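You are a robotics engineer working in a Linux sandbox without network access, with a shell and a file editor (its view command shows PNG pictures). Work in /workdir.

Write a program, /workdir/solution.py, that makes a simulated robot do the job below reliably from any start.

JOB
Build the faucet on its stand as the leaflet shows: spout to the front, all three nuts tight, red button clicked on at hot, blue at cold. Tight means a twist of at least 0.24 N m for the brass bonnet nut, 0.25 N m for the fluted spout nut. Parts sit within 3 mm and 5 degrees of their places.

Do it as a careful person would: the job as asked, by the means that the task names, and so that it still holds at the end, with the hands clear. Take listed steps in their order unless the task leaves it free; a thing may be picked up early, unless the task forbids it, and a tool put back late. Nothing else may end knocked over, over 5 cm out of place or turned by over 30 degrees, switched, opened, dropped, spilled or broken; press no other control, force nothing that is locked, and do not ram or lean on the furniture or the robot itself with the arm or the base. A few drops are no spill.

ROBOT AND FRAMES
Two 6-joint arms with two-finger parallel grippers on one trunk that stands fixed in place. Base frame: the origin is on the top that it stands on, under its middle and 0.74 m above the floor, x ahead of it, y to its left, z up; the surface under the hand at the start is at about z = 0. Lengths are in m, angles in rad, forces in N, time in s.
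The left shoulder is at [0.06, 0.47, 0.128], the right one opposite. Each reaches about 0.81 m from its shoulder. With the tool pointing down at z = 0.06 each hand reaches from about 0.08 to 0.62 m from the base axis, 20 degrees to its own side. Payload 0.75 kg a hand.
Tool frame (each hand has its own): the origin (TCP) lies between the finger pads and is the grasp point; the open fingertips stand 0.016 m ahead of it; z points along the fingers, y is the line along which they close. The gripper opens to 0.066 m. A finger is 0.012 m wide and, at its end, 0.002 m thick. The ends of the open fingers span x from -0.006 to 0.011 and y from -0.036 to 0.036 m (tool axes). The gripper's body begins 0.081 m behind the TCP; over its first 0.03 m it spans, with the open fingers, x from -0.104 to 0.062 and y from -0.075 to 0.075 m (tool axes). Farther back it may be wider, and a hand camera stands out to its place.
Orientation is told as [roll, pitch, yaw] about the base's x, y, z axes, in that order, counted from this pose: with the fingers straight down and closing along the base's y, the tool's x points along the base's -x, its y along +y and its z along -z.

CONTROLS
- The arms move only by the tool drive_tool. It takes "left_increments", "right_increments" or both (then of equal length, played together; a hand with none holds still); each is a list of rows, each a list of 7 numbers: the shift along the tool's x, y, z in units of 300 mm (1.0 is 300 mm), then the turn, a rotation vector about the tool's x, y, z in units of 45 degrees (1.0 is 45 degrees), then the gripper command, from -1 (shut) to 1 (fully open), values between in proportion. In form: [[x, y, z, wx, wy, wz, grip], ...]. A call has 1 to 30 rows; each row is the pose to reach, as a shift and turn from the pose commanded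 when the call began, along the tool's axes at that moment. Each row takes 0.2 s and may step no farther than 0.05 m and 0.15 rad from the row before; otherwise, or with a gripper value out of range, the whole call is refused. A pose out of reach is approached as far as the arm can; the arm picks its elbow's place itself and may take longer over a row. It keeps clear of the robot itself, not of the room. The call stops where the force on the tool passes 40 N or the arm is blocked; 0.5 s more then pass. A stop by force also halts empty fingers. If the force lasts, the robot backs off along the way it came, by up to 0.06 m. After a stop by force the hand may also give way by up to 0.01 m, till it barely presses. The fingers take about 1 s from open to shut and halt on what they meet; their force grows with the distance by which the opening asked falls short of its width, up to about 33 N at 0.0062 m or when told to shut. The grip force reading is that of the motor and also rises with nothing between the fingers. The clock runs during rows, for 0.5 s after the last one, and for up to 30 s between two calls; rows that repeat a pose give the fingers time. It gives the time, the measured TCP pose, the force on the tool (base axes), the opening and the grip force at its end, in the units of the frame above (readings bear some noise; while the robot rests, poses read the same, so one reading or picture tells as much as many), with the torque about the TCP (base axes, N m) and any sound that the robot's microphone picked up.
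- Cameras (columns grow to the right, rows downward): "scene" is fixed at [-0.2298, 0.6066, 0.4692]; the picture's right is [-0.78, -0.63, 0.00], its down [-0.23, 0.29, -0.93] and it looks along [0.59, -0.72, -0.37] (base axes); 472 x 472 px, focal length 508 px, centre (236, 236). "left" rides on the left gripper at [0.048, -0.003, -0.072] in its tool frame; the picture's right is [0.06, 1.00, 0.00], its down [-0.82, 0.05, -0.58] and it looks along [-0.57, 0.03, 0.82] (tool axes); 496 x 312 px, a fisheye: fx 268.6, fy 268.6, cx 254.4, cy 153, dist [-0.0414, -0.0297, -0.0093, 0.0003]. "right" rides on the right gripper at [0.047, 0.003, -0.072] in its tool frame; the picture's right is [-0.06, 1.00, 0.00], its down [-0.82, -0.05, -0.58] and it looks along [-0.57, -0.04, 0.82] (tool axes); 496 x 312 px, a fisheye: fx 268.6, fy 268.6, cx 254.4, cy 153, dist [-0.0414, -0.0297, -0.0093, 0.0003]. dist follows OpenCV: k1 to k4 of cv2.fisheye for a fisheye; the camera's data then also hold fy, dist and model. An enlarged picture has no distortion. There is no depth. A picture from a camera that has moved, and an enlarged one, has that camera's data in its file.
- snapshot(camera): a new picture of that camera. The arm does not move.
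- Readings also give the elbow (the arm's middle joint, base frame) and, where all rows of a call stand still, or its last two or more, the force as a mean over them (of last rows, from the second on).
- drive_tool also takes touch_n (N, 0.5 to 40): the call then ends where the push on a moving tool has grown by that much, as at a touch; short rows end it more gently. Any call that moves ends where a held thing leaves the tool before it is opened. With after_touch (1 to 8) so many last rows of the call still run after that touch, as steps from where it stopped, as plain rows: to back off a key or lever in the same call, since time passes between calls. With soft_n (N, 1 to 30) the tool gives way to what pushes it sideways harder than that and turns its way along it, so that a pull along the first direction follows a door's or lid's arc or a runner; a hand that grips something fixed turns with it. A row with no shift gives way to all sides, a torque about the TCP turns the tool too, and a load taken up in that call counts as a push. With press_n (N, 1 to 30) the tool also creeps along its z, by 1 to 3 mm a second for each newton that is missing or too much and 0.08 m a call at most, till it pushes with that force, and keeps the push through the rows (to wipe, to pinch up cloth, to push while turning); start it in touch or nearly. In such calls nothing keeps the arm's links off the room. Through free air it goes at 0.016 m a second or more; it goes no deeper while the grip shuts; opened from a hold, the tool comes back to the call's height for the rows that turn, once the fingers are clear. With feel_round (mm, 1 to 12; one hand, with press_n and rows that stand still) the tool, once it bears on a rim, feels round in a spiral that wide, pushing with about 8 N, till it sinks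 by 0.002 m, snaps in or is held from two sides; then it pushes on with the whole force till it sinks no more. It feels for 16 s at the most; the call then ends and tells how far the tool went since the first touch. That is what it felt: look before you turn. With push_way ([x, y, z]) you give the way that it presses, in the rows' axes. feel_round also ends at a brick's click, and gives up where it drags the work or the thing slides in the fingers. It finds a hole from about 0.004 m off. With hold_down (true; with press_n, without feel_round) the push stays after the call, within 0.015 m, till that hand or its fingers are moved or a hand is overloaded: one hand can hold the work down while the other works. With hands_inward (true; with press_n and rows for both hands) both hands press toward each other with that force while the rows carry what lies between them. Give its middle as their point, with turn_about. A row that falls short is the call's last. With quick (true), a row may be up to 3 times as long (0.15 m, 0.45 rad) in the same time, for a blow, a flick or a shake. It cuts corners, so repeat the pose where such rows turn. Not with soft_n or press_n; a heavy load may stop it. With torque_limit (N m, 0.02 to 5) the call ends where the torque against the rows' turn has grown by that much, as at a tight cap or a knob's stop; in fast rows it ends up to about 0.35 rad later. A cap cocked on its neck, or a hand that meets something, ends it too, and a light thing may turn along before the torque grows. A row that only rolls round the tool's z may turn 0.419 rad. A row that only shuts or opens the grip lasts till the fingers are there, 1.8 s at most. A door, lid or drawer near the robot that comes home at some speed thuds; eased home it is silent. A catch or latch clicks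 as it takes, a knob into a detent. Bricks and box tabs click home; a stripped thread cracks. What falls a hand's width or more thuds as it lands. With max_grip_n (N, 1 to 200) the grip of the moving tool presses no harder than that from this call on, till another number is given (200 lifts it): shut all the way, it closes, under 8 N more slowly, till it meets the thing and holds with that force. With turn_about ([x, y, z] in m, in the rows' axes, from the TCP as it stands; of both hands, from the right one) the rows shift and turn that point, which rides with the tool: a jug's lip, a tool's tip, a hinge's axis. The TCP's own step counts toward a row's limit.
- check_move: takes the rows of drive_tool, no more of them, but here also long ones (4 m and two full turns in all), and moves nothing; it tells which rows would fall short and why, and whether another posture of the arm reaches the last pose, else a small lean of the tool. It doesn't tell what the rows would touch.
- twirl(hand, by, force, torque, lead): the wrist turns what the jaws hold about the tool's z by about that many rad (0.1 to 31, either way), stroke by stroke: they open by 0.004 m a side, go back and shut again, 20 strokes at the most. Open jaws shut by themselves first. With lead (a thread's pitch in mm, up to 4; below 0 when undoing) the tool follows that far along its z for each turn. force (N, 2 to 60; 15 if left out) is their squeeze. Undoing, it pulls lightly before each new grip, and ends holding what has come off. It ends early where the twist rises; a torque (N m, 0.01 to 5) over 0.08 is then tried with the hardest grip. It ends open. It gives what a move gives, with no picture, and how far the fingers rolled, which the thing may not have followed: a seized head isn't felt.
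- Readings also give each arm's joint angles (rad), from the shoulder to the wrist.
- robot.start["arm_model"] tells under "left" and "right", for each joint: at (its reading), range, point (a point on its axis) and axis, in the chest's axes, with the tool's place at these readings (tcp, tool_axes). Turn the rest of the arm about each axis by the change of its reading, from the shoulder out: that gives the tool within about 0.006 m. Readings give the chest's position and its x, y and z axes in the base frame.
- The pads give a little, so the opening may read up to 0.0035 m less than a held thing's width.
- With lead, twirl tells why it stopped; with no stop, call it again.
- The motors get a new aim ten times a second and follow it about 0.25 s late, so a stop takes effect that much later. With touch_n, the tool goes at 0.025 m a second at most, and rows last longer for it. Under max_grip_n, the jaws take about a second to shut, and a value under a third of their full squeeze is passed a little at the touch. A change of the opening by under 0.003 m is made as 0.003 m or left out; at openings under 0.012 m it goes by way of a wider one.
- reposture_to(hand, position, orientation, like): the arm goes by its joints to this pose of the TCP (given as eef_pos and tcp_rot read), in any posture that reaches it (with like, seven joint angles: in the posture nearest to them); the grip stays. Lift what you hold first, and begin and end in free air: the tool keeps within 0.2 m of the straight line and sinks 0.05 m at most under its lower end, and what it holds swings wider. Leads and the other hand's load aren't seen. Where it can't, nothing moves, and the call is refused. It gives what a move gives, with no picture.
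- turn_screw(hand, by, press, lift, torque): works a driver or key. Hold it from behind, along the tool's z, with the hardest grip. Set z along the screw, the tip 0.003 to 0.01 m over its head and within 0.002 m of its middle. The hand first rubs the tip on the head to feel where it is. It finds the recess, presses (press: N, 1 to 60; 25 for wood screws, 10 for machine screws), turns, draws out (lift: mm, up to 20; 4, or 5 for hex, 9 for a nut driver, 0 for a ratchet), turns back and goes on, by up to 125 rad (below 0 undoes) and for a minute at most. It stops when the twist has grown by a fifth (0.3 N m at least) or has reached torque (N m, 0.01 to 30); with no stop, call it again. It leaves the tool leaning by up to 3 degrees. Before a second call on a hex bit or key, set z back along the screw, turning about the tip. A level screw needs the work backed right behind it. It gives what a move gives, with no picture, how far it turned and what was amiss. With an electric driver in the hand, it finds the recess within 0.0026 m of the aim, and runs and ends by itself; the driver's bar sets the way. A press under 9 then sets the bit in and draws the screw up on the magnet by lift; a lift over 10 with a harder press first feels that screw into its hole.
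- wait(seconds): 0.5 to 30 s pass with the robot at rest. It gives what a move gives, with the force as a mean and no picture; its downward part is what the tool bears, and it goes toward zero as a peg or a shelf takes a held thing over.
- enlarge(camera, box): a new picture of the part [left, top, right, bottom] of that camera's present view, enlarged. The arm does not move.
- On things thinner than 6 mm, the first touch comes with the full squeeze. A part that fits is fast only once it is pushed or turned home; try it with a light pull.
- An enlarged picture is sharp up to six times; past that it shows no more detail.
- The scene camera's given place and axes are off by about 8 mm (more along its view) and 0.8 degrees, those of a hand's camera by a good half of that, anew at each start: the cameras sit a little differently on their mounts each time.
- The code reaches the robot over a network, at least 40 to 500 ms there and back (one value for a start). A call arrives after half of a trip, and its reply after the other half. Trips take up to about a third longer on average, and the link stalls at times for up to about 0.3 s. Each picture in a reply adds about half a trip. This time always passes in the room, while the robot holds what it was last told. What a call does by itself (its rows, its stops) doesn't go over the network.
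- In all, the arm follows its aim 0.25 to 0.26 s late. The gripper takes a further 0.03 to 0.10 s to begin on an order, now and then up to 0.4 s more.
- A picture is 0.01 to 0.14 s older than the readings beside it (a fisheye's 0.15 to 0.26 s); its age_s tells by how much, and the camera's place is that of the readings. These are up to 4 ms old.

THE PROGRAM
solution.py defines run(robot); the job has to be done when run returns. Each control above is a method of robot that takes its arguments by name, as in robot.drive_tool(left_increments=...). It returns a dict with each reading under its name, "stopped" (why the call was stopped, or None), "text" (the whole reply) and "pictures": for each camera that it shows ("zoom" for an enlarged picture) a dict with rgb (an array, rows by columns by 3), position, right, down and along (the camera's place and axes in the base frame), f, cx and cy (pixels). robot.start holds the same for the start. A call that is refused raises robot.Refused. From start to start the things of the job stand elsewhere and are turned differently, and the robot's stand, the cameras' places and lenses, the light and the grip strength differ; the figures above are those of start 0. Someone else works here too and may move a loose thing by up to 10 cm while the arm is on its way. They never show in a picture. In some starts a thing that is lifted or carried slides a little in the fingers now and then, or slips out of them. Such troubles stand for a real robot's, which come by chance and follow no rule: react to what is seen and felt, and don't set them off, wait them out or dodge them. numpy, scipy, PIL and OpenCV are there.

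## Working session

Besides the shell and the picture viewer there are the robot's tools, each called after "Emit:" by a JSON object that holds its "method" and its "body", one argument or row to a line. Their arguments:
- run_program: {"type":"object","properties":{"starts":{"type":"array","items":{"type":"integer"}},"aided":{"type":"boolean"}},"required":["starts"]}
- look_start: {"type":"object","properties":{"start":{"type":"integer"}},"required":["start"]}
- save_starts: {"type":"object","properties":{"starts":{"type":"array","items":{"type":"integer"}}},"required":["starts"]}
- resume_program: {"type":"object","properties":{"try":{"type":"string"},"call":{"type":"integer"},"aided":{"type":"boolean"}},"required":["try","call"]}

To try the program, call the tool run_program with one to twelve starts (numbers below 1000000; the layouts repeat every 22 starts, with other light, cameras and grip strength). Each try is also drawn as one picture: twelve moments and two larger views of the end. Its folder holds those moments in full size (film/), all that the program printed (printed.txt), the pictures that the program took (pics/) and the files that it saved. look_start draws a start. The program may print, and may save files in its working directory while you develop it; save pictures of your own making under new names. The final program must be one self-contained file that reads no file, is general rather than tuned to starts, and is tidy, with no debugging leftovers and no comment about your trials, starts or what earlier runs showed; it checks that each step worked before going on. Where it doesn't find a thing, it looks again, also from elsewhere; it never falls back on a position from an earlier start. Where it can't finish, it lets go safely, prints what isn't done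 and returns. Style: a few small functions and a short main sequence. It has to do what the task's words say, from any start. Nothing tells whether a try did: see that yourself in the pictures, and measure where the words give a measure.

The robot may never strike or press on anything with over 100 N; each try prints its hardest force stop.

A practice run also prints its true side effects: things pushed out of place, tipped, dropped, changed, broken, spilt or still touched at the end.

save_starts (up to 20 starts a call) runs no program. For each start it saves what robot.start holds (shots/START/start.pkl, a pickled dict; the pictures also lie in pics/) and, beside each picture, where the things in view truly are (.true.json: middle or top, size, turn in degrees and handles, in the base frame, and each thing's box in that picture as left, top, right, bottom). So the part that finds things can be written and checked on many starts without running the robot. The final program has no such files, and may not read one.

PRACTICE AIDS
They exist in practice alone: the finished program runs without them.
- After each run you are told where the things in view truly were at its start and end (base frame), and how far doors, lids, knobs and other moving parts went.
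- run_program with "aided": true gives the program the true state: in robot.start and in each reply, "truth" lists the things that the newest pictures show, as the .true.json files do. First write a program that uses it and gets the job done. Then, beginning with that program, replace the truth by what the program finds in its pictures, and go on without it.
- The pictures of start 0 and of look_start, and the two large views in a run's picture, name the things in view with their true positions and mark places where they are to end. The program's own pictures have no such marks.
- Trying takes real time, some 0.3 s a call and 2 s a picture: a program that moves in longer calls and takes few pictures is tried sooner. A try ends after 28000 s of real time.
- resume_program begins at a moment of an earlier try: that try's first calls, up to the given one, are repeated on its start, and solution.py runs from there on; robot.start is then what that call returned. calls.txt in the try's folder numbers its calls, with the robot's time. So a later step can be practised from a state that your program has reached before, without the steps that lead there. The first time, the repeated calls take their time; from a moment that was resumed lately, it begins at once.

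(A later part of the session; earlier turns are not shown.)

```bash
cd /workdir; wc -l src/*.py dev.py; cat mk.sh; cat src/a_*.py src/b_*.py
```

```text
  276 src/a_geometry.py
  130 src/b_shapes.py
  280 src/c_hand.py
   99 src/d_parts.py
  147 src/e_scene.py
  201 src/f_bench.py
  253 src/g_skills.py
  126 src/h_steps.py
  118 dev.py
 1630 total
#!/bin/bash
# usage: mk.sh [experiment.py]   dev build;  mk.sh final  strips the lines marked #D
cd /workdir; cat src/[a-z]_*.py dev.py > lib.py
if [ "$1" = final ]; then cat src/[a-z]_*.py | grep -v '#D$' > solution.py; else cat lib.py "$@" > solution.py; fi; python3 -m py_compile solution.py
"""Builds the faucet on its stand with two arms, guided by the hand cameras and by touch."""
from dataclasses import dataclass, replace
from functools import lru_cache

import cv2
import numpy as np
from scipy.ndimage import gaussian_filter1d
from scipy.optimize import linprog
from scipy.spatial.transform import Rotation

cv2.setNumThreads(1)
MM, DEGREE = 0.001, np.pi / 180
BACK, LEFT, UP = np.eye(3)


class Trouble(Exception):
    """A step did not work out."""


# ---------------------------------------------------------------- poses

def turn(vector):
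    return cv2.Rodrigues(np.asarray(vector, float))[0]


def pose(position=(0, 0, 0), rotation=np.eye(3)):
    matrix = np.eye(4)
    matrix[:3, :3], matrix[:3, 3] = rotation, position
    return matrix


def nudged(matrix, step):
    """The pose shifted by step[:3] and turned by step[3:] about its own origin."""
    return pose(matrix[:3, 3] + step[:3], turn(step[3:]) @ matrix[:3, :3])


def gap(a, b):
    """The step that nudges pose a into pose b."""
    return np.r_[b[:3, 3] - a[:3, 3], Rotation.from_matrix(b[:3, :3] @ a[:3, :3].T).as_rotvec()]


def raised(matrix, height):
    return pose(matrix[:3, 3] + height * UP, matrix[:3, :3])


def placed(matrix, points):
    return points @ matrix[:3, :3].T + matrix[:3, 3]


def pointing(yaw, lean=0.0):
    """Tool axes with the camera facing along yaw and the fingers leaning out that way."""
    return turn(yaw * UP) @ turn([0, -lean, 0]) @ np.diag([-1.0, 1.0, -1.0])


def upright(x, y, z, yaw=0.0):
    return pose((x, y, z), turn(yaw * UP))


def bearing(vector):
    return np.arctan2(vector[1], vector[0])


def wrapped(angle, period=2 * np.pi):
    return (angle + period / 2) % period - period / 2


def tilt(matrix):
    """The angle between a pose's z axis and the vertical."""
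    return np.arccos(np.clip(matrix[2, 2], -1, 1))


def lattice(reach, step, *axes):
    """Shifts along the axes, up to reach either way."""
    ticks = np.arange(-round(reach / step), round(reach / step) + 1) * step
    return np.stack(np.meshgrid(*[ticks] * len(axes)), -1).reshape(-1, len(axes)) @ np.array(axes, float)


def invert(matrix):
    return pose(-matrix[:3, 3] @ matrix[:3, :3], matrix[:3, :3].T)


def spread(*deviations):
    """A covariance from standard deviations."""
    return np.diag(np.hstack(deviations) ** 2.0)


def unit(vectors):
    return vectors / (np.linalg.norm(vectors, axis=-1, keepdims=True) + 1e-12)


def slopes(function, size, step=1e-5):
    """Value and Jacobian of a vector function at zero."""
    value = function(np.zeros(size))
    return value, np.stack([(function(e * step) - value) / step for e in np.eye(size)], -1)


# ---------------------------------------------------------------- pictures

def camera_pose(picture):
    axes = np.array([picture['right'], picture['down'], picture['along']]).T
    return pose(picture['position'], Rotation.from_matrix(axes).as_matrix())


class View:
    """An undistorted picture with its camera's pose in the kit's frame."""

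    def __init__(self, picture, camera, fingers=()):
        self.rgb = picture['rgb'].astype(np.float32)
        self.f, self.centre = picture['f'], np.array([picture['cx'], picture['cy']]) - 0.5
        self.camera, self.grains = camera, {}
        self.clear = np.zeros(self.rgb.shape[:2], np.uint8)
        self.clear[3:-3, 3:-3] = 1
        for corners in fingers:
            hull = cv2.convexHull(self.pixels(corners, np.eye(4)).round().astype(np.int32))
            cv2.fillConvexPoly(self.clear, hull, 0)

    @property
    def eye(self):
        return self.camera[:3, 3]

    def pixels(self, points, camera=None):
        camera = self.camera if camera is None else camera
        local = (points - camera[:3, 3]) @ camera[:3, :3]
        return np.clip(self.centre + self.f * local[..., :2] / np.maximum(local[..., 2:], 1e-4), -2e4, 2e4)

    def colours(self, pixels):
        return cv2.remap(self.rgb, pixels.astype(np.float32), None, cv2.INTER_LINEAR, borderMode=cv2.BORDER_REPLICATE)

    def shows(self, pixels):
        x, y = np.clip(pixels.round().astype(int), 0, np.array(self.clear.shape[::-1]) - 1).T
        return self.clear[y, x].T > 0

    def trace(self, points, along, camera=None):
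        """An outline's pixels and its normals there."""
        at = self.pixels(points, camera)
        run = unit(self.pixels(points + 1e-5 * along, camera) - at)
        return at, run[..., ::-1] * [-1, 1]

    def grain(self, blur):
        """How clearly an edge runs through each pixel, as a vector at twice its normal's angle."""
        if blur not in self.grains:
            smooth = cv2.GaussianBlur(self.rgb, None, 0.7)
            dx, dy = (cv2.Sobel(smooth, -1, *order, scale=1 / 8) for order in ((1, 0), (0, 1)))
            grain = np.dstack([(dx * dx - dy * dy).sum(2), 2 * (dx * dy).sum(2)]) * self.clear[..., None]
            grain /= (dx * dx + dy * dy).sum(2, keepdims=True) + 40
            self.grains[blur] = np.dstack([cv2.GaussianBlur(grain, None, blur), self.clear])
        return self.grains[blur]

    def agreement(self, points, along, shifts, slack):
        """For each shift of an outline: how much of it runs along edges (within about slack), and how much is in view."""
        middle, axes = shifts.mean(0), self.camera[:3, :3]
        _, normal = self.trace(points + middle, along)
        a, b = (shifts @ axes).astype(np.float32), ((points - self.eye) @ axes).astype(np.float32)
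        scale = np.float32(self.f) / np.maximum(a[:, 2:] + b[:, 2], np.float32(MM))
        x, y = ((a[:, k:k + 1] + b[:, k]) * scale + np.float32(self.centre[k]) for k in (0, 1))
        blur = max(0.6, round(2 * slack * float(np.median(scale[0]))) / 2)
        weights = np.zeros((len(points), 3, 2), np.float32)
        weights[:, 0, 0], weights[:, 1, 0], weights[:, 2, 1] = normal[:, 0] ** 2 - normal[:, 1] ** 2, 2 * normal.prod(1), 1
        grain = cv2.remap(self.grain(blur), x, y, cv2.INTER_LINEAR)
        return (grain.reshape(len(shifts), -1) @ weights.reshape(-1, 2)).T / len(points)

    def edges(self, at, normal, tint, reach):
        """How far along each normal the strongest edge lies, and its strength.

        An outline runs anticlockwise round what it bounds; tint weighs the colours so that this is
        the brighter side, or is zero where any change of colour will do.
        """
        offsets = np.arange(-np.ceil(reach.max()) - 2, np.ceil(reach.max()) + 2.1, 0.5)
        across = at[:, None] + offsets[:, None] * normal[:, None]
        change = -2 * gaussian_filter1d(self.colours(across), 1.6, axis=1, order=1)
        score = np.where(tint.any(1)[:, None], (change * tint[:, None]).sum(2), np.linalg.norm(change, axis=2))
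        peaks = (score >= np.roll(score, 1, 1)) & (score > np.roll(score, -1, 1)) & (abs(offsets) <= reach[:, None])
        merit = np.where(peaks & self.shows(across), score * np.exp(-(offsets / reach[:, None]) ** 2), 0)
        best, rows = np.clip(merit.argmax(1), 1, len(offsets) - 2), np.arange(len(at))
        before, peak, after = (score[rows, best + k] for k in (-1, 0, 1))
        offset = offsets[best] + np.clip(0.25 * (before - after) / np.minimum(before - 2 * peak + after, -1e-6), -0.5, 0.5)
        return offset, np.where(merit[rows, best] > 0, peak, 0)


def fit(view, outline, camera_at, doubt, step=None, farthest=45):
    """Lays an outline onto the view's edges.

    camera_at(step) is the camera's pose in the outline's frame, and doubt the covariance of step.
    Gives the step, the information that the edges hold about it, and the share of them that fit.
    """
    prior, step = np.linalg.inv(doubt), np.zeros(len(doubt)) if step is None else step
    for narrowing in (1, 1, 0.6, 0.35, 0.2, 0.1, 0.05, 0):
        camera = camera_at(step)
        lines = outline(camera[:3, 3])
        seen = view.shows(view.pixels(lines[0], camera))
        if seen.sum() < 15:
            return 0 * step, 0 * doubt, 0.0
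        points, along, tint = (column[seen] for column in lines)
        at, normal = view.trace(points, along, camera)
        _, jacobian = slopes(lambda more: (view.pixels(points, camera_at(step + more)) * normal).sum(1), len(step))
        reach = 2 + np.minimum(3 * np.sqrt(((jacobian @ doubt) * jacobian).sum(1)), farthest) * narrowing
        offset, strength = view.edges(at, normal, tint, reach)
        more = 0 * step
        for _ in range(8):
            trust = 3 * (strength > 7) / (1 + (3 * (jacobian @ more - offset) / reach) ** 2) ** 2
            information = (jacobian.T * trust) @ jacobian
            more = np.linalg.solve(information + prior, (jacobian.T * trust) @ offset - prior @ step)
        step = step + more
    return step, information, np.mean((strength > 7) & (abs(offset) < 0.8))


def segments(corners, spacing):
    """Points and direction along each stretch of a broken line."""
    for a, b in zip(corners, corners[1:]):
        count = int(np.linalg.norm(b - a) / spacing) + 1
        yield a + (np.arange(count)[:, None] + 0.5) / count * (b - a), unit(b - a)


def joined(lines):
    """Points, directions and tints of several lines as one outline."""
    return [np.vstack([np.broadcast_to(line[k], line[0].shape) for line in lines]).astype(float) for k in range(3)]


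# ---------------------------------------------------------------- the board and the stand
# The kit's frame: origin on the bench under the middle of the stand, x to the back, y toward HOT.

BOARD_TOP, STAND_TOP = 12 * MM, 42.5 * MM
BOARD = np.array([-87.4, 177.3, -350, 350]) * MM
STAND = np.array([-55.05, 55.05, -150.1, 150.1]) * MM
HOT, MIDDLE, COLD = 101.6 * MM, 0.0, -101.6 * MM
STAND_BEVEL = 2.5 * MM
LABELS = ((np.array([-51.7, -33.3, 76.5, 126.8]) * MM, STAND_TOP, (1, -1, 0)),
          (np.array([-51.7, -33.3, -126.8, -76.5]) * MM, STAND_TOP, (-1, 0, 1)),
          (np.array([-87.3, -63.5, -325.5, -205.2]) * MM, BOARD_TOP, (-0.3, 0.3, 1)))


def sides(rectangle, height):
    """Points, direction and outward normal of each side of a level rectangle."""
    x0, x1, y0, y1 = rectangle
    corners = np.c_[[x0, x1, x1, x0, x0], [y0, y0, y1, y1, y0], [height] * 5]
    return [(points, along, np.cross(along, UP)) for points, along in segments(corners, 4 * MM)]


def kit_outline(eye):
    """The edges of board, stand and labels as seen from the eye: points, directions and tints."""
    lines = []
    for points, along, out in sides(BOARD, BOARD_TOP):
        lines.append((points * [1, 1, (eye - points[0]) @ out < 0], along, (1, 0, -1)))
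    for points, along, out in sides(STAND, STAND_TOP):
        beyond, above = (eye - points[0]) @ out, eye[2] - STAND_TOP
        if beyond < 0:
            lines.append((points + STAND_BEVEL * (unit(out * above - UP * beyond) - out - UP), along, (-1, 0, 1)))
    lines += [(points, along, tint) for rectangle, height, tint in LABELS for points, along, _ in sides(rectangle, height)]
    return joined(lines)


def overhead(view, xs, ys, height):
    """The picture laid out on a level plane, and where it shows that plane."""
    pixels = view.pixels(np.stack(np.broadcast_arrays(xs[:, None], ys[None], height), -1))
    return view.colours(pixels), view.shows(pixels)


def find_kit(view):
    """The kit's rough pose in the frame of the view's camera pose, by the look of the stand; or None."""
    cell = 4 * MM
    xs, ys = np.arange(0, 0.7, cell), np.arange(-0.5, 0.5, cell)
    rgb, shown = overhead(view, xs, ys, STAND_TOP)
    chroma = np.dstack([rgb[..., 0] - rgb[..., 2], rgb[..., 0] - rgb[..., 1]]) / (rgb.sum(2, keepdims=True) + 30)
    chroma = (chroma * shown[..., None]).astype(np.float32)
    grid = np.stack(np.meshgrid(*[np.arange(-45, 46) * cell] * 2, indexing='ij'), -1)
    best = (0.45, None)
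    for yaw in np.radians(np.arange(-180, 180, 4)):
        x, y = (grid @ turn(yaw * UP)[:2, :2]).transpose(2, 0, 1)
        pattern = np.zeros((*x.shape, 2), np.float32)
        for (x0, x1, y0, y1), colour in ((BOARD * 2, (-0.15, -0.08)), (BOARD, (0.2, 0.08)), (STAND, (0, 0)),
                                         (LABELS[0][0], (0.3, 0.3)), (LABELS[1][0], (-0.3, -0.1))):
            pattern[(x0 < x) & (x < x1) & (y0 < y) & (y < y1)] = colour
        _, score, _, (column, row) = cv2.minMaxLoc(cv2.matchTemplate(chroma, pattern, cv2.TM_CCOEFF_NORMED))
        if score > best[0]:
            best = (score, pose((xs[row + 45], ys[column + 45], 0), turn(yaw * UP)))
    return best[1]


# ---------------------------------------------------------------- the parts' shapes

def circle(radius, height, count=6):
    angles = np.arange(count) * 2 * np.pi / count
    return np.c_[radius * np.cos(angles), radius * np.sin(angles), np.full(count, height)]


class Solid:
    """A solid of revolution. Its profile (r, z in mm) runs outward, up, and back in; frame places its axis.

    Smooth corners of the profile show only against the background, plain ones not at all.
    """

    def __init__(self, *profile, frame=np.eye(4), smooth=(), plain=()):
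        self.profile, self.frame, self.smooth, self.plain = np.array(profile) * MM, frame, smooth, plain
        self.normals = unit(np.roll(self.profile, -1, 0) - self.profile)[:, ::-1] * [1, -1]
        self.section = np.zeros((400, 200), np.uint8)
        cv2.fillPoly(self.section, [(np.array(profile) * 4).round().astype(np.int32) + [0, 1]], 1)
        self.section[:, 1:] = cv2.erode(self.section, np.ones((3, 3), np.uint8))[:, 1:]

    def holds(self, points):
        x, y, z = np.moveaxis(placed(invert(self.frame), points) * (4 / MM), -1, 0)
        return self.section[np.clip(z + 1.5, 0, 399).astype(int), np.minimum(np.hypot(x, y) + 0.5, 199).astype(int)] > 0

    def skin(self):
        """Points all over its surface."""
        profile = np.vstack([self.profile, *(points for points, _ in segments(self.profile, 3 * MM))])
        return placed(self.frame, np.vstack([circle(r, z, int(r / (0.4 * MM)) + 1) for r, z in profile]))

    def lines(self, eye, spacing):
        """Its rims and flanks as seen from the eye."""
        eye = placed(invert(self.frame), eye)
        distance, lines = max(np.hypot(*eye[:2]), MM), []
        for k, (r, z) in enumerate(self.profile):
            if r == 0 or k in self.plain:
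                continue
            out = circle(1, 0, int(2 * np.pi * r / spacing))
            before, after = (nr * (out @ eye - r) + nz * (eye[2] - z) > 0 for nr, nz in self.normals[[k - 1, k]])
            out = out[(before != after) | (before & (k not in self.smooth))]
            lines.append((out * r + z * UP, np.cross(UP, out)))
            (nr, nz), (r1, z1) = self.normals[k], self.profile[(k + 1) % len(self.profile)]
            cosine = (r - nz * (eye[2] - z) / nr) / distance if nr > 0.05 else 1
            for angle in (bearing(eye) + sign * np.arccos(cosine) for sign in (1, -1) if abs(cosine) < 1):
                out = np.array([np.cos(angle), np.sin(angle), 0])
                lines += segments([out * r + z * UP, out * r1 + z1 * UP], spacing)
        return [(placed(self.frame, points), along @ self.frame[:3, :3].T, 0) for points, along in lines]


class Shape:
    """Solids, broken lines and unseen bulk (mm), with the origin in the middle of the part's foot."""

    def __init__(self, *solids, wires=(), bulk=()):
        self.solids, self.wires = solids, [np.array(wire) * MM for wire in wires]
        self.cloud = np.vstack([*(solid.skin() for solid in solids), *self.wires, np.reshape(bulk, (-1, 3)) * MM])
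        self.size = np.linalg.norm(self.cloud, axis=1).max()
        self.round = len(solids) == 1 and not wires

    def outline(self, eye, spacing=1.2 * MM):
        lines = [(points, along, 0) for wire in self.wires for points, along in segments(wire, spacing)]
        lines = joined(lines + [line for solid in self.solids for line in solid.lines(eye, spacing)])
        rays = lines[0][:, None] + unit(eye - lines[0])[:, None] * np.geomspace(0.7 * MM, 60 * MM, 24)[:, None]
        hidden = np.any([solid.holds(rays).any(1) for solid in self.solids], 0)
        return [column[~hidden] for column in lines]


def match(view, shape, place, shifts, turns, slack=0.5 * MM):
    """The shape's pose that suits the view best, within the shifts and turns from place, and how clearly it shows there."""
    def clarity(at, shifts):
        points, along, _ = shape.outline(placed(invert(at), view.eye))
        agreeing, seen = view.agreement(placed(at, points), along @ at[:3, :3].T, shifts, slack)
        return agreeing / np.maximum(seen, 0.3)

    scores = np.array([clarity(nudged(place, np.r_[0, 0, 0, vector]), shifts) - 0.05 * np.linalg.norm(vector) for vector in turns])
    scores -= 0.06 * np.linalg.norm(shifts, axis=1) / abs(shifts).max()
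    best_turn, best_shift = np.unravel_index(scores.argmax(), scores.shape)
    place = nudged(place, np.r_[shifts[best_shift], turns[best_turn]])
    pixels = view.f * slack / np.linalg.norm(place[:3, 3] - view.eye)
    doubt = spread([0.01 * MM] * 3, [0.02 if shape.size > 0.1 else 1e-4] * 3)
    doubt[:3, :3] += shifts.T @ shifts / len(shifts)
    doubt[3:, 3:] += turns.T @ turns / len(turns)
    step, _, _ = fit(view, shape.outline, lambda more: invert(nudged(place, more)) @ view.camera, doubt, farthest=2 * pixels + 1)
    place = nudged(place, step)
    return place, clarity(place, np.zeros((1, 3)))[0]


@lru_cache(None)
def rough_outline(shape, direction):
    return shape.outline(0.25 * unit(np.array(direction)), 2.2 * MM)[:2]


def hexagon(flats, height):
    return circle(flats / np.sqrt(3), height)[np.arange(7) % 6]


def arm_of_cross(k):
    frame = pose(11 * MM * UP, turn(k * np.pi / 2 * UP) @ turn([0, np.pi / 2, 0]))
    return Solid((0, 9), (4, 10), (3.5, 19), (6, 25), (6, 28), (3.5, 31), (0, 31), frame=frame, smooth=range(7))


def rod(start, end, radius):
    """A round rod between two points (x, z)."""
    run = np.subtract(end, start)
    frame = pose(np.insert(start, 1, 0) * MM, turn([0, np.arctan2(*run), 0]))
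    return Solid((0, 0), (radius, 0), (radius, np.hypot(*run)), (0, np.hypot(*run)), frame=frame, smooth=[1], plain=[2])


def hole_of_plate(y):
    return Solid((13.7, 11.5), (20, 11.5), (20, 14), (13.7, 14), frame=pose((0, y, 0)), plain=(0, 1, 2))


PLATE = Shape(*map(hole_of_plate, (HOT, MIDDLE, COLD)),
              bulk=[(x, y, z) for x in range(-28, 29, 2) for y in range(-130, 131, 2) for z in (0, 14) if np.hypot(x, max(abs(y) - 102, 0)) <= 28])
SIDE_POST = Shape(Solid((0, 0), (13, 0), (13, 28.5), (12, 31.5), (9.7, 31.5), (9.7, 2), (0, 2), smooth=[2]))
MIDDLE_POST = Shape(Solid((0, 0), (13, 0), (13, 73.7), (12, 76.7), (7.4, 76.7), (7.4, 52), (0, 52), smooth=[2]))
STEM = Shape(Solid((0, 0), (4, 0), (4, 17), (3, 20), (0, 20), smooth=[2], plain=[1]))
CARTRIDGE = Shape(Solid((0, 0), (9, 0), (9, 23), (12, 23), (12, 27), (4, 27), (4, 67), (3, 70), (0, 70), smooth=[6]))
GASKET = Shape(Solid((4.6, 0), (12.5, 0), (12.5, 2.5), (4.6, 2.5)))
BONNET = Shape(Solid((13, 0), (16, 0), (16, 20), (14.4, 22), (4.7, 22), (4.7, 18.5), (13, 18.5), plain=(0, 1, 2, 3, 6)),
               wires=[hexagon(32, 0), hexagon(32, 20), hexagon(29.2, 22), *zip(hexagon(32, 0)[1:], hexagon(32, 20)[1:])])
DOME = Shape(Solid((0, 0), (26.3, 0), (26.3, 2), (24.2, 4), (23.8, 24), (22.7, 30), (19.5, 34.2), (15, 36.5), (4.9, 38), (4.9, 30), (0, 30),
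                   smooth=(4, 5, 6, 7), plain=[9]))
HANDLE = Shape(Solid((4.3, 0), (10.5, 0), (10.5, 18), (8.8, 20), (4.3, 20)), *map(arm_of_cross, range(4)))
RING = Shape(Solid((13.5, 0), (19.5, 0), (19.5, 3.3), (18.8, 4), (13.5, 4), smooth=[2]))
DIVERTER = Shape(Solid((0, 0), (6.5, 0), (6.5, 9), (4, 9), (4, 18), (6.5, 18), (6.5, 35), (5.5, 36), (0, 36), smooth=[6]))
CAP = Shape(Solid((0, 0), (19.1, 0), (19.1, 20), (17.9, 23.3), (11, 28), (0, 29), smooth=(2, 4)))
BUTTON = Shape(Solid((0, 0), (10.4, 0), (10.4, 9.2), (9.8, 11.6), (0, 13.8), smooth=[2]))
HUB = Solid((13.7, 0), (20, 0), (20, 40), (18, 42), (13.7, 42), plain=[0])
SPOUT = Shape(HUB, rod((19, 20), (48, 22), 7.8), rod((48, 22), (132, 62), 7.8), rod((132, 62), (150, 61), 7.8), rod((160, 28), (160, 46), 10))
```

```bash
cd /workdir; cat src/c_*.py src/d_*.py
```

```text
# ---------------------------------------------------------------- the arms

JOINTS = [0, 1, 3, 4, 5, 6]
OPEN = 66 * MM
WRIST, REACH = 0.2, 0.596
STIFFNESS = np.array([200, 200, 320, 90, 70, 14.0])
PLAY = np.array([3, 17, 6.8, 2.5, 3, 3.3]) / 1000
# One finger, from its pad's face outward (tool axes): as two convex pieces, and the edge of its tip.
FINGER = np.array([[[-3.8, -0.4, 16.8], [7.6, -0.4, 16.8], [-3.8, 2.8, 16.8], [7.6, 2.8, 16.8],
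                    [-11, -0.4, -25], [19, -0.4, -25], [-11, 22, -25], [19, 22, -25]],
                   [[-11, 2, -20], [19, 2, -20], [-11, 22, -20], [19, 22, -20],
                    [-14, 2, -58], [19, 2, -58], [-14, 50, -50], [19, 50, -45]]]) * MM
FINGERTIP = np.array([[7, 0, 16.3], [-3.2, 0, 16.3], [-6.7, 0, -5]]) * MM


@lru_cache(None)
def gripper(opening):
    """Points on the fingers, the gripper's body and the camera, in the tool's frame; the fingertips come first."""
    fingers = [(x, sign * (opening / MM / 2 + y), 16.5 - back) for back in range(0, 97, 6) for sign in (1, -1)
               for x in np.linspace(max(-4 - 0.17 * back, -14), min(8 + 0.27 * back, 19), 5)
               for y in np.linspace(0, min(2.8 + 0.46 * back, 42), 3)]
    body = [(x, y, z) for x in np.linspace(-104, 62, 15) for y in np.linspace(-75, 75, 13) for z in (-81, -115)]
    camera = [(x, y, z) for x in (32, 45, 58, 70) for y in (-22, -7, 7, 22) for z in (-60, -85)]
    return np.array(fingers + body + camera) * MM


class Chain:
    """An arm's kinematics as the motors tell them, in the base frame."""

    def __init__(self, start, side):
        model, chest = start['arm_model'][side], pose(start['chest position'], np.array(start['chest axes']).T)
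        self.zero, self.range = np.array(model['at'])[JOINTS], np.array(model['range'])[JOINTS]
        self.points = placed(chest, np.array(model['point'])[JOINTS])
        self.axes = unit(np.array(model['axis'])[JOINTS] @ chest[:3, :3].T)
        self.tool = chest @ pose(model['tcp'], Rotation.from_matrix(np.array(model['tool_axes']).T).as_matrix())

    def forward(self, angles):
        """The tool's pose and the Jacobian."""
        moved, points, axes = np.eye(4), [], []
        for point, axis, angle in zip(self.points, self.axes, angles - self.zero):
            points.append(placed(moved, point))
            axes.append(moved[:3, :3] @ axis)
            rotation = turn(axis * angle)
            moved = moved @ pose(point - rotation @ point, rotation)
        tool = moved @ self.tool
        return tool, np.vstack([np.cross(axes, tool[:3, 3] - np.array(points)).T, np.transpose(axes)])

    def inverse(self, goal, angles, forward=None):
        """Joint angles for a pose, or None where it is out of reach."""
        for _ in range(40):
            tool, jacobian = (forward or self.forward)(angles)
            miss = gap(tool, goal)
            if abs(miss).max() < 2e-5:
                return angles if abs(angles[5]) < self.range[5, 1] else None
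            step = np.linalg.solve(jacobian.T @ jacobian + 1e-6 * np.eye(6), jacobian.T @ miss)
            angles = angles + step * min(1, 0.4 / abs(step).max())
            angles = np.r_[np.clip(angles[:5], *self.range[:5].T), wrapped(angles[5])]
        return None


class Hand:
    """An arm with its gripper and camera. It works in the kit's frame and learns its own errors.

    The errors are: joint offsets (0-5), sag (6-7), the camera's mount (8-13), the base's place (14-17)
    and a rest (18-23) that holds only near where it was seen.
    """

    REST = np.array([0.7, 0.7, 0.7, 2, 2, 1.5]) * MM

    def __init__(self, robot, side):
        self.robot, self.side, self.chain = robot, side, Chain(robot.start, side)
        self.outward = 1 if side == 'left' else -1
        self.seat = self.mount = invert(self.chain.tool) @ camera_pose(robot.start['pictures'][side])
        self.lens = robot.start['pictures'][side]
        self.kit = np.eye(4)
        self.errors = np.zeros(24)
        self.doubt = spread(0.03, 0.015, 0.015, 0.05, 0.02, 0.05, 0.03, 0.03, [0.004] * 3, [0.006] * 3,
                            0.03, 0.03, 0.002, 0.08, self.REST)
        self.angles = self.order = self.chain.zero
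        self.bias, self.lessons = np.zeros(6), 0
        self.opening, self.load, self.grip, self.snaps = OPEN, None, None, 0
        self.note(robot.start)

    # ---- where the hand is

    def camera(self, errors=None, angles=None):
        errors, angles = self.errors if errors is None else errors, self.angles if angles is None else angles
        forearm = 0.3 * np.cos(angles[1] + angles[2] - 1.37)
        sag = np.array([0, errors[6] * (0.306 * np.sin(angles[1] + 0.196) + forearm - 0.45), errors[7] * (forearm - 0.3), 0, 0, 0])
        tool = pose(errors[14:17], turn(errors[17] * UP)) @ invert(self.kit) @ self.chain.forward(angles + errors[:6] + sag)[0]
        return nudged(tool, errors[18:]) @ nudged(self.mount, errors[8:14])

    def true_forward(self, angles):
        axes = turn(self.errors[17] * UP) @ self.kit[:3, :3].T
        return self.camera(angles=angles) @ invert(self.seat), np.kron(np.eye(2), axes) @ self.chain.forward(angles)[1]

    @property
    def tool(self):
        return self.true_forward(self.angles)[0]

    def angles_for(self, goal, near=None):
        return self.chain.inverse(goal, self.angles if near is None else near, self.true_forward)

    @property
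    def shoulder(self):
        return placed(pose(self.errors[14:17], turn(self.errors[17] * UP)) @ invert(self.kit), self.chain.points[1])

    def arm(self, tool):
        """From the shoulder to the wrist, for a pose of the tool."""
        return placed(tool, -WRIST * UP) - self.shoulder

    def within_reach(self, tool):
        """The pose, drawn in toward the shoulder if need be."""
        arm = self.arm(tool)
        excess = np.hypot(*arm[:2]) - np.sqrt(REACH ** 2 - arm[2] ** 2)
        return pose(tool[:3, 3] - max(excess, 0) * unit(arm * [1, 1, 0]), tool[:3, :3])

    def above(self, goal):
        return self.tool[2, 3] - goal[2, 3]

    def note(self, reply):
        """Takes in the readings of a reply."""
        self.reply, side = reply, self.side
        self.width, self.force = reply[side + '_width'], np.array(reply[side + '_wrist_force'])
        self.twist = reply[side + '_moment'][2]
        rotation = Rotation.from_euler('xyz', reply[side + '_tcp_rot']).as_matrix() @ pointing(0)
        self.arrive(pose(reply[side + '_eef_pos'], rotation), np.array(reply[side + '_joint angles'])[JOINTS])

    def arrive(self, tool, near):
        """Follows the hand to a read pose; the farther it went, the less of the local rest holds."""
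        angles = self.chain.inverse(tool, near)
        angles = near if angles is None else angles
        keep = np.ones(24)
        keep[18:] = np.exp(-np.linalg.norm((angles - self.angles) * [1, 1, 0.6, 1, 0.6, 0.3]) / 0.6)
        self.errors = self.errors * keep
        self.doubt = self.doubt * np.outer(keep, keep) + np.diag(np.r_[np.zeros(18), self.REST ** 2] * (1 - keep ** 2))
        self.angles = angles

    # ---- seeing

    def fingers(self):
        """The fingers' pieces in the camera's frame."""
        to_camera = invert(self.seat)
        return [placed(to_camera, (piece + [0, self.width / 2, 0]) * [1, sign, 1]) for piece in FINGER for sign in (1, -1)]

    def picture(self, box, hidden=()):
        picture = self.robot.enlarge(camera=self.side, box=[float(edge) for edge in box])['pictures']['zoom']
        return View(picture, self.camera(), [*self.fingers(), *hidden])

    def close_up(self, points, margin=10 * MM):
        """An enlarged picture of the points, as far as they lie round the fingers."""
        camera, lens = self.camera(), self.lens
        local = (points - camera[:3, 3]) @ camera[:3, :3]
        matrix = np.array([[lens['f'], 0, lens['cx']], [0, lens['fy'], lens['cy']], [0, 0, 1]])
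        pixels = cv2.fisheye.projectPoints(local[None], np.zeros(3), np.zeros(3), matrix, np.array(lens['dist']))[0][0]
        margin *= lens['f'] / np.linalg.norm(local, axis=1).min()
        return self.picture([*np.clip(pixels.min(0) - margin, (100, 0), (370, 270)), *np.clip(pixels.max(0) + margin, (140, 40), (410, 310))])

    def locate(self):
        """Finds where the hand truly is from the kit's edges in a wide picture; returns that, or None if they did not show."""
        view = self.picture([60, 0, 450, 220], [placed(invert(self.seat), self.load.cloud())] if self.load else [])
        _, jacobian = slopes(lambda more: gap(view.camera, self.camera(self.errors + more)), 24)
        for widening in (1, 9, 50):
            rest = spread([0.2 * MM] * 3, [0.001] * 3) * widening
            doubt = jacobian @ self.doubt @ jacobian.T * widening + rest
            step, information, share = fit(view, kit_outline, lambda more: nudged(view.camera, more), doubt)
            if share > 0.4:
                break
        else:
            log('  LOCATE FAILED %.2f' % share, keep(view, 'locate'))  #D
            return None
        if widening > 1 or np.linalg.norm(step[:3]) > 2.5 * MM or share < 0.55: log('   locate', widening, '%.2f' % share, mm(step))  #D
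        self.doubt[18:, 18:] += rest
        doubt = jacobian @ self.doubt @ jacobian.T
        gain = self.doubt @ jacobian.T @ np.linalg.inv(doubt)
        self.doubt = self.doubt - gain @ (doubt - np.linalg.inv(np.linalg.inv(doubt) + information)) @ gain.T
        view.camera = nudged(view.camera, step)
        for _ in range(3):
            self.errors = self.errors + gain @ gap(self.camera(), view.camera)
        return view

    def find_fingertips(self):
        """How well the open fingertips show, and how the camera sits by that."""
        view, guess = self.picture([120, 20, 390, 290]), nudged(self.mount, self.errors[8:14])
        view.clear[3:-3, 3:-3] = 1
        tips = [(FINGERTIP[::sign] + [0, self.width / 2, 0]) * [1, sign, 1] for sign in (1, -1)]
        outline = joined([(points, along, -0.6) for tip in tips for points, along in segments(tip, 0.5 * MM)])
        step, _, share = fit(view, lambda eye: outline, lambda more: nudged(guess, more), spread([2.5 * MM] * 3, 0.001, 0.001, 0.007))
        log('   tips %.2f' % share, mm(step))  #D
        return share, nudged(guess, step)

    # ---- moving

    def send(self, orders, **options):
        """Drives through joint orders; tells whether nothing stopped it."""
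        queue, haste = [], 3 if 'quick' in options else 1
        for before, order in zip([self.order, *orders], orders):
            step = gap(self.chain.forward(before)[0], self.chain.forward(order)[0])
            count = int(max(np.linalg.norm(step[:3]) / 0.044, np.linalg.norm(step[3:]) / 0.145) / haste) + 1
            queue += [before + (order - before) * (k + 1) / count for k in range(count)]
        for first in range(0, len(queue), 30):
            start, batch = invert(self.chain.forward(self.order)[0]), queue[first:first + 30]
            steps = [gap(np.eye(4), start @ self.chain.forward(order)[0]) for order in batch]
            rows = [[*map(float, step / ([0.3] * 3 + [np.pi / 4] * 3)), 2 * self.opening / OPEN - 1] for step in steps]
            self.note(self.robot.drive_tool(**{self.side + '_increments': rows}, **options))
            trace_call(self, batch)  #D
            self.order = batch[-1]
            self.snaps += 'snap' in self.reply['text'] or 'click' in self.reply['text']
            if self.reply['stopped']:
                self.order, self.lessons = self.angles, 0
                return False
        return True

    def lead(self, angles, way=np.zeros(6), press=0):
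        """How far the order has to run ahead of joints that turn that way while the hand presses down."""
        lever = self.chain.forward(angles)[1][2]
        lead = self.bias + way * PLAY - press * lever / STIFFNESS
        lead[1] += (lever[1] + 0.4) * (0.035 - 0.027 * way[1]) - 0.0057
        return lead

    def follow(self, path, press=None, way=np.zeros(6), **options):
        """Goes through joint angles. In free air (no press) it learns from how far it ends off."""
        orders, last = [], self.angles
        for angles in path:
            turning = abs(angles - last) > 5e-4
            way, last = np.where(turning, np.sign(angles - last), way), np.where(turning, angles, last)
            orders.append(np.clip(last + self.lead(last, way, press or 0), *self.chain.range.T))
        done = self.send([(self.order + orders[0]) / 2, *orders, orders[-1]], **options)
        if done and press is None:
            self.lessons += 1
            jacobian, gain = self.chain.forward(last)[1], np.maximum([0.25, 0.25, 0.6, 0.5, 0.5, 0.3], 1 / self.lessons)
            self.bias = self.bias + np.linalg.solve(jacobian, gain * (jacobian @ (last - self.angles)))
        return done

    def path(self, goals, pace):
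        """Joint angles along straight lines through the poses."""
        start, path = self.tool, [self.angles]
        for goal in goals:
            step = gap(start, goal)
            count = int(max(np.linalg.norm(step[:3]) / pace, np.linalg.norm(step[3:]) / 0.11)) + 1
            for k in range(count):
                path.append(self.angles_for(nudged(start, step * (k + 1) / count), path[-1]))
                if path[-1] is None:
                    raise Trouble('a place is out of reach')
            start = goal
        return path[1:]

    def move(self, *goals, pace=30 * MM, press=None):
        if not self.follow(self.path(goals, pace), press):
            raise Trouble(f'the {self.side} hand was stopped: {self.reply["stopped"]}')

    def settle(self, goal, slack):
        """Goes to a pose gently, and again while it ends too high or more than slack to the side."""
        for _ in range(8):
            self.move(goal, pace=4 * MM)
            if self.above(goal) < 0.8 * MM and np.linalg.norm(gap(goal, self.tool)[:2]) < slack:
                return

    def check_stop(self):
        """A stop by force is no trouble while pressing; any other is."""
        if 'force' not in self.reply['stopped']:
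            raise Trouble(f'the {self.side} hand was stopped: {self.reply["stopped"]}')

    def rise(self, height, pace=5 * MM):
        self.move(self.within_reach(raised(self.tool, height)), pace=pace, press=0)

    def jaws(self, opening):
        self.opening = opening
        self.send([self.order])
        self.send([self.order] * 2)

    def holding(self):
        """Whether the fingers are as far apart as their grip on the load should leave them."""
        return abs(self.width - self.opening) > MM and abs(self.width / MM - self.grip.width) < self.grip.give

    def downward(self):
        """The way that the joints turn when the hand sinks."""
        return np.clip(2 * np.linalg.solve(self.true_forward(self.angles)[1], [0, 0, -1, 0, 0, 0]), -1, 1)


# ---------------------------------------------------------------- the kinds of part
# A colour is a list of ranges of log(R/G), log(B/G) and log(G), in hundredths, against the board's wood.

CHROME = [((-32, 10, -90), (12, 46, 90))]
BRASS = [((-12, -150, -90), (30, -22, 90)), ((-26, 12, 10), (0, 42, 90))]
WHITE = [((-28, 8, 5), (0, 42, 90))]
BLACK = [((-32, -8, -250), (16, 55, -72))]
BRICK = [((34, -6, -85), (72, 26, -15))]
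GREEN = [((-110, -35, -100), (-45, 18, 45))]
RED = [((74, 12, -170), (160, 62, -40))]
BLUE = [((-110, 68, -110), (-46, 150, 10))]


@dataclass(frozen=True, eq=False)
class Grip:
    """How the fingers hold a part (mm and degrees, in the part's frame)."""
    low: float
    approach: float
    width: float
    release: float
    shut: float = 0
    give: float = 3
    along: float = 0
    aside: float = 0
    spins: tuple = tuple(range(0, 360, 15))
    pitches: tuple = (0, 4, -4, 8, -8, 12, -12, 17, -17, 22, -22)

    def tool(self, spin, pitch):
        """The tool's pose, with the fingertips' lower corner at the height low."""
        axes = pointing(spin * DEGREE, pitch * DEGREE)
        height = self.low + 4 * np.cos(pitch * DEGREE) + 5.5 * abs(np.sin(pitch * DEGREE))
        return pose((np.array([self.along, 0, height]) - axes @ [1.9, self.aside, 12]) * MM, axes)


@dataclass(frozen=True, eq=False)
class Kind:
    """A kind of part: how it looks and may lie about, and how the fingers fit it, press on its face, carry it and turn it."""
    name: str
    shape: Shape
    colour: list
    spots: np.ndarray
    clarity: float
    grip: Grip
    face: Grip
    count: int = 1
    rests: tuple = (np.eye(4),)
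    carry: Grip = None
    lever: Grip = None
    falls: tuple = ()
    droop: float = 0


def rests(yaws=(0,), pitch=0, height=0):
    """Poses in which a part may rest on a level top."""
    return tuple(pose(height * MM * UP, turn(yaw * DEGREE * UP) @ turn(pitch * DEGREE * LEFT)) for yaw in yaws)


def face(height, opening):
    """The fingertips set on a part's top, on both sides of what sticks out of it."""
    return Grip(height, opening, 0, opening + 9, pitches=(0, 4, 8, 12))


deck_plate = Kind('deck plate', PLATE, CHROME, np.array([(x, y, 12) for x in (-19, 19) for y in (-110, -40, 40, 110)]), 0.3,
                  Grip(1.5, 66, 55, 66, spins=(90, 270)), face(14, 31), rests=rests(np.arange(0, 180, 1.5)),
                  carry=Grip(2.5, 26, 14, 26, aside=21, spins=(90, 270)))
seal_ring = Kind('seal ring', RING, BLACK, circle(16.5, 4, 8), 0.3, Grip(-3, 52, 39, 50, shut=38.8, spins=tuple(range(0, 360, 30))),
                 face(4, 31), 2, rests() + rests(height=8))
red_button = Kind('red button', BUTTON, RED, circle(4, 12), 0.35, Grip(3, 33, 19.6, 33), face(13.5, 0))
blue_button = replace(red_button, name='blue button', colour=BLUE)
gasket = Kind('gasket', GASKET, BRICK, circle(8.5, 2.5), 0.3, Grip(-2, 37, 24, 36), face(2.5, 13), 2, rests() + rests(height=8.4))
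diverter = Kind('diverter', DIVERTER, GREEN, np.outer([21, 25, 29, 33], UP), 0.15, Grip(24, 27, 11.5, 24), face(36, 0),
                rests=rests() + rests(range(0, 360, 10), 90, 6.5), carry=Grip(28, 17.5, 11.5, 20))
cartridge = Kind('cartridge', CARTRIDGE, WHITE, circle(8, 25), 0.25, Grip(28.5, 24, 7, 22), face(27, 13), 2,
                 falls=rests(range(0, 360, 6), 92, 12))
bonnet_nut = Kind('bonnet nut', BONNET, BRASS, circle(10, 22), 0.25, Grip(6, 46, 31, 46, spins=tuple(range(0, 360, 60))), face(22, 14), 2,
                  rests(range(0, 60, 10)))
dome = Kind('dome', DOME, CHROME, circle(13, 36), 0.35, Grip(10, 64, 49, 62), face(37.7, 14), 2)
between_arms = Grip(5, 30, 23, 30, give=4, spins=(45, 135, 225, 315))
handle = Kind('handle', HANDLE, CHROME, np.r_[circle(26, 14, 4), circle(17, 13, 4)], 0.18, between_arms, face(20, 12), 2,
              rests(range(0, 90, 6)), lever=between_arms)
spout = Kind('spout', SPOUT, CHROME, np.r_[circle(16, 42, 4), [(x, 0, z) for x, z in ((35, 24), (60, 30), (90, 45), (120, 60), (145, 64))]], 0.2,
             Grip(32.5, 54, 39.6, 54, spins=(90, 270), pitches=(0, 4, -4, 8, -8)), face(42, 31),
             rests=sum((rests(range(0, 360, 2), pitch, pitch / 3) for pitch in (3, 7, 11, 15)), ()), droop=11,
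             carry=Grip(17, 34, 15, 36, along=55, spins=(0, 180)), lever=Grip(38, 34, 15, 30, along=100, spins=(0, 180)))
spout_nut = Kind('spout nut', CAP, CHROME, circle(9, 27), 0.28, Grip(8, 52, 37, 50), face(29, 0))

# The kinds that are surest to be known come first.
KINDS = (deck_plate, seal_ring, red_button, blue_button, gasket, diverter, cartridge, bonnet_nut, dome, handle, spout, spout_nut)


@dataclass(eq=False)
class Part:
    kind: Kind
    place: np.ndarray

    def cloud(self):
        return placed(self.place, self.kind.shape.cloud)
```

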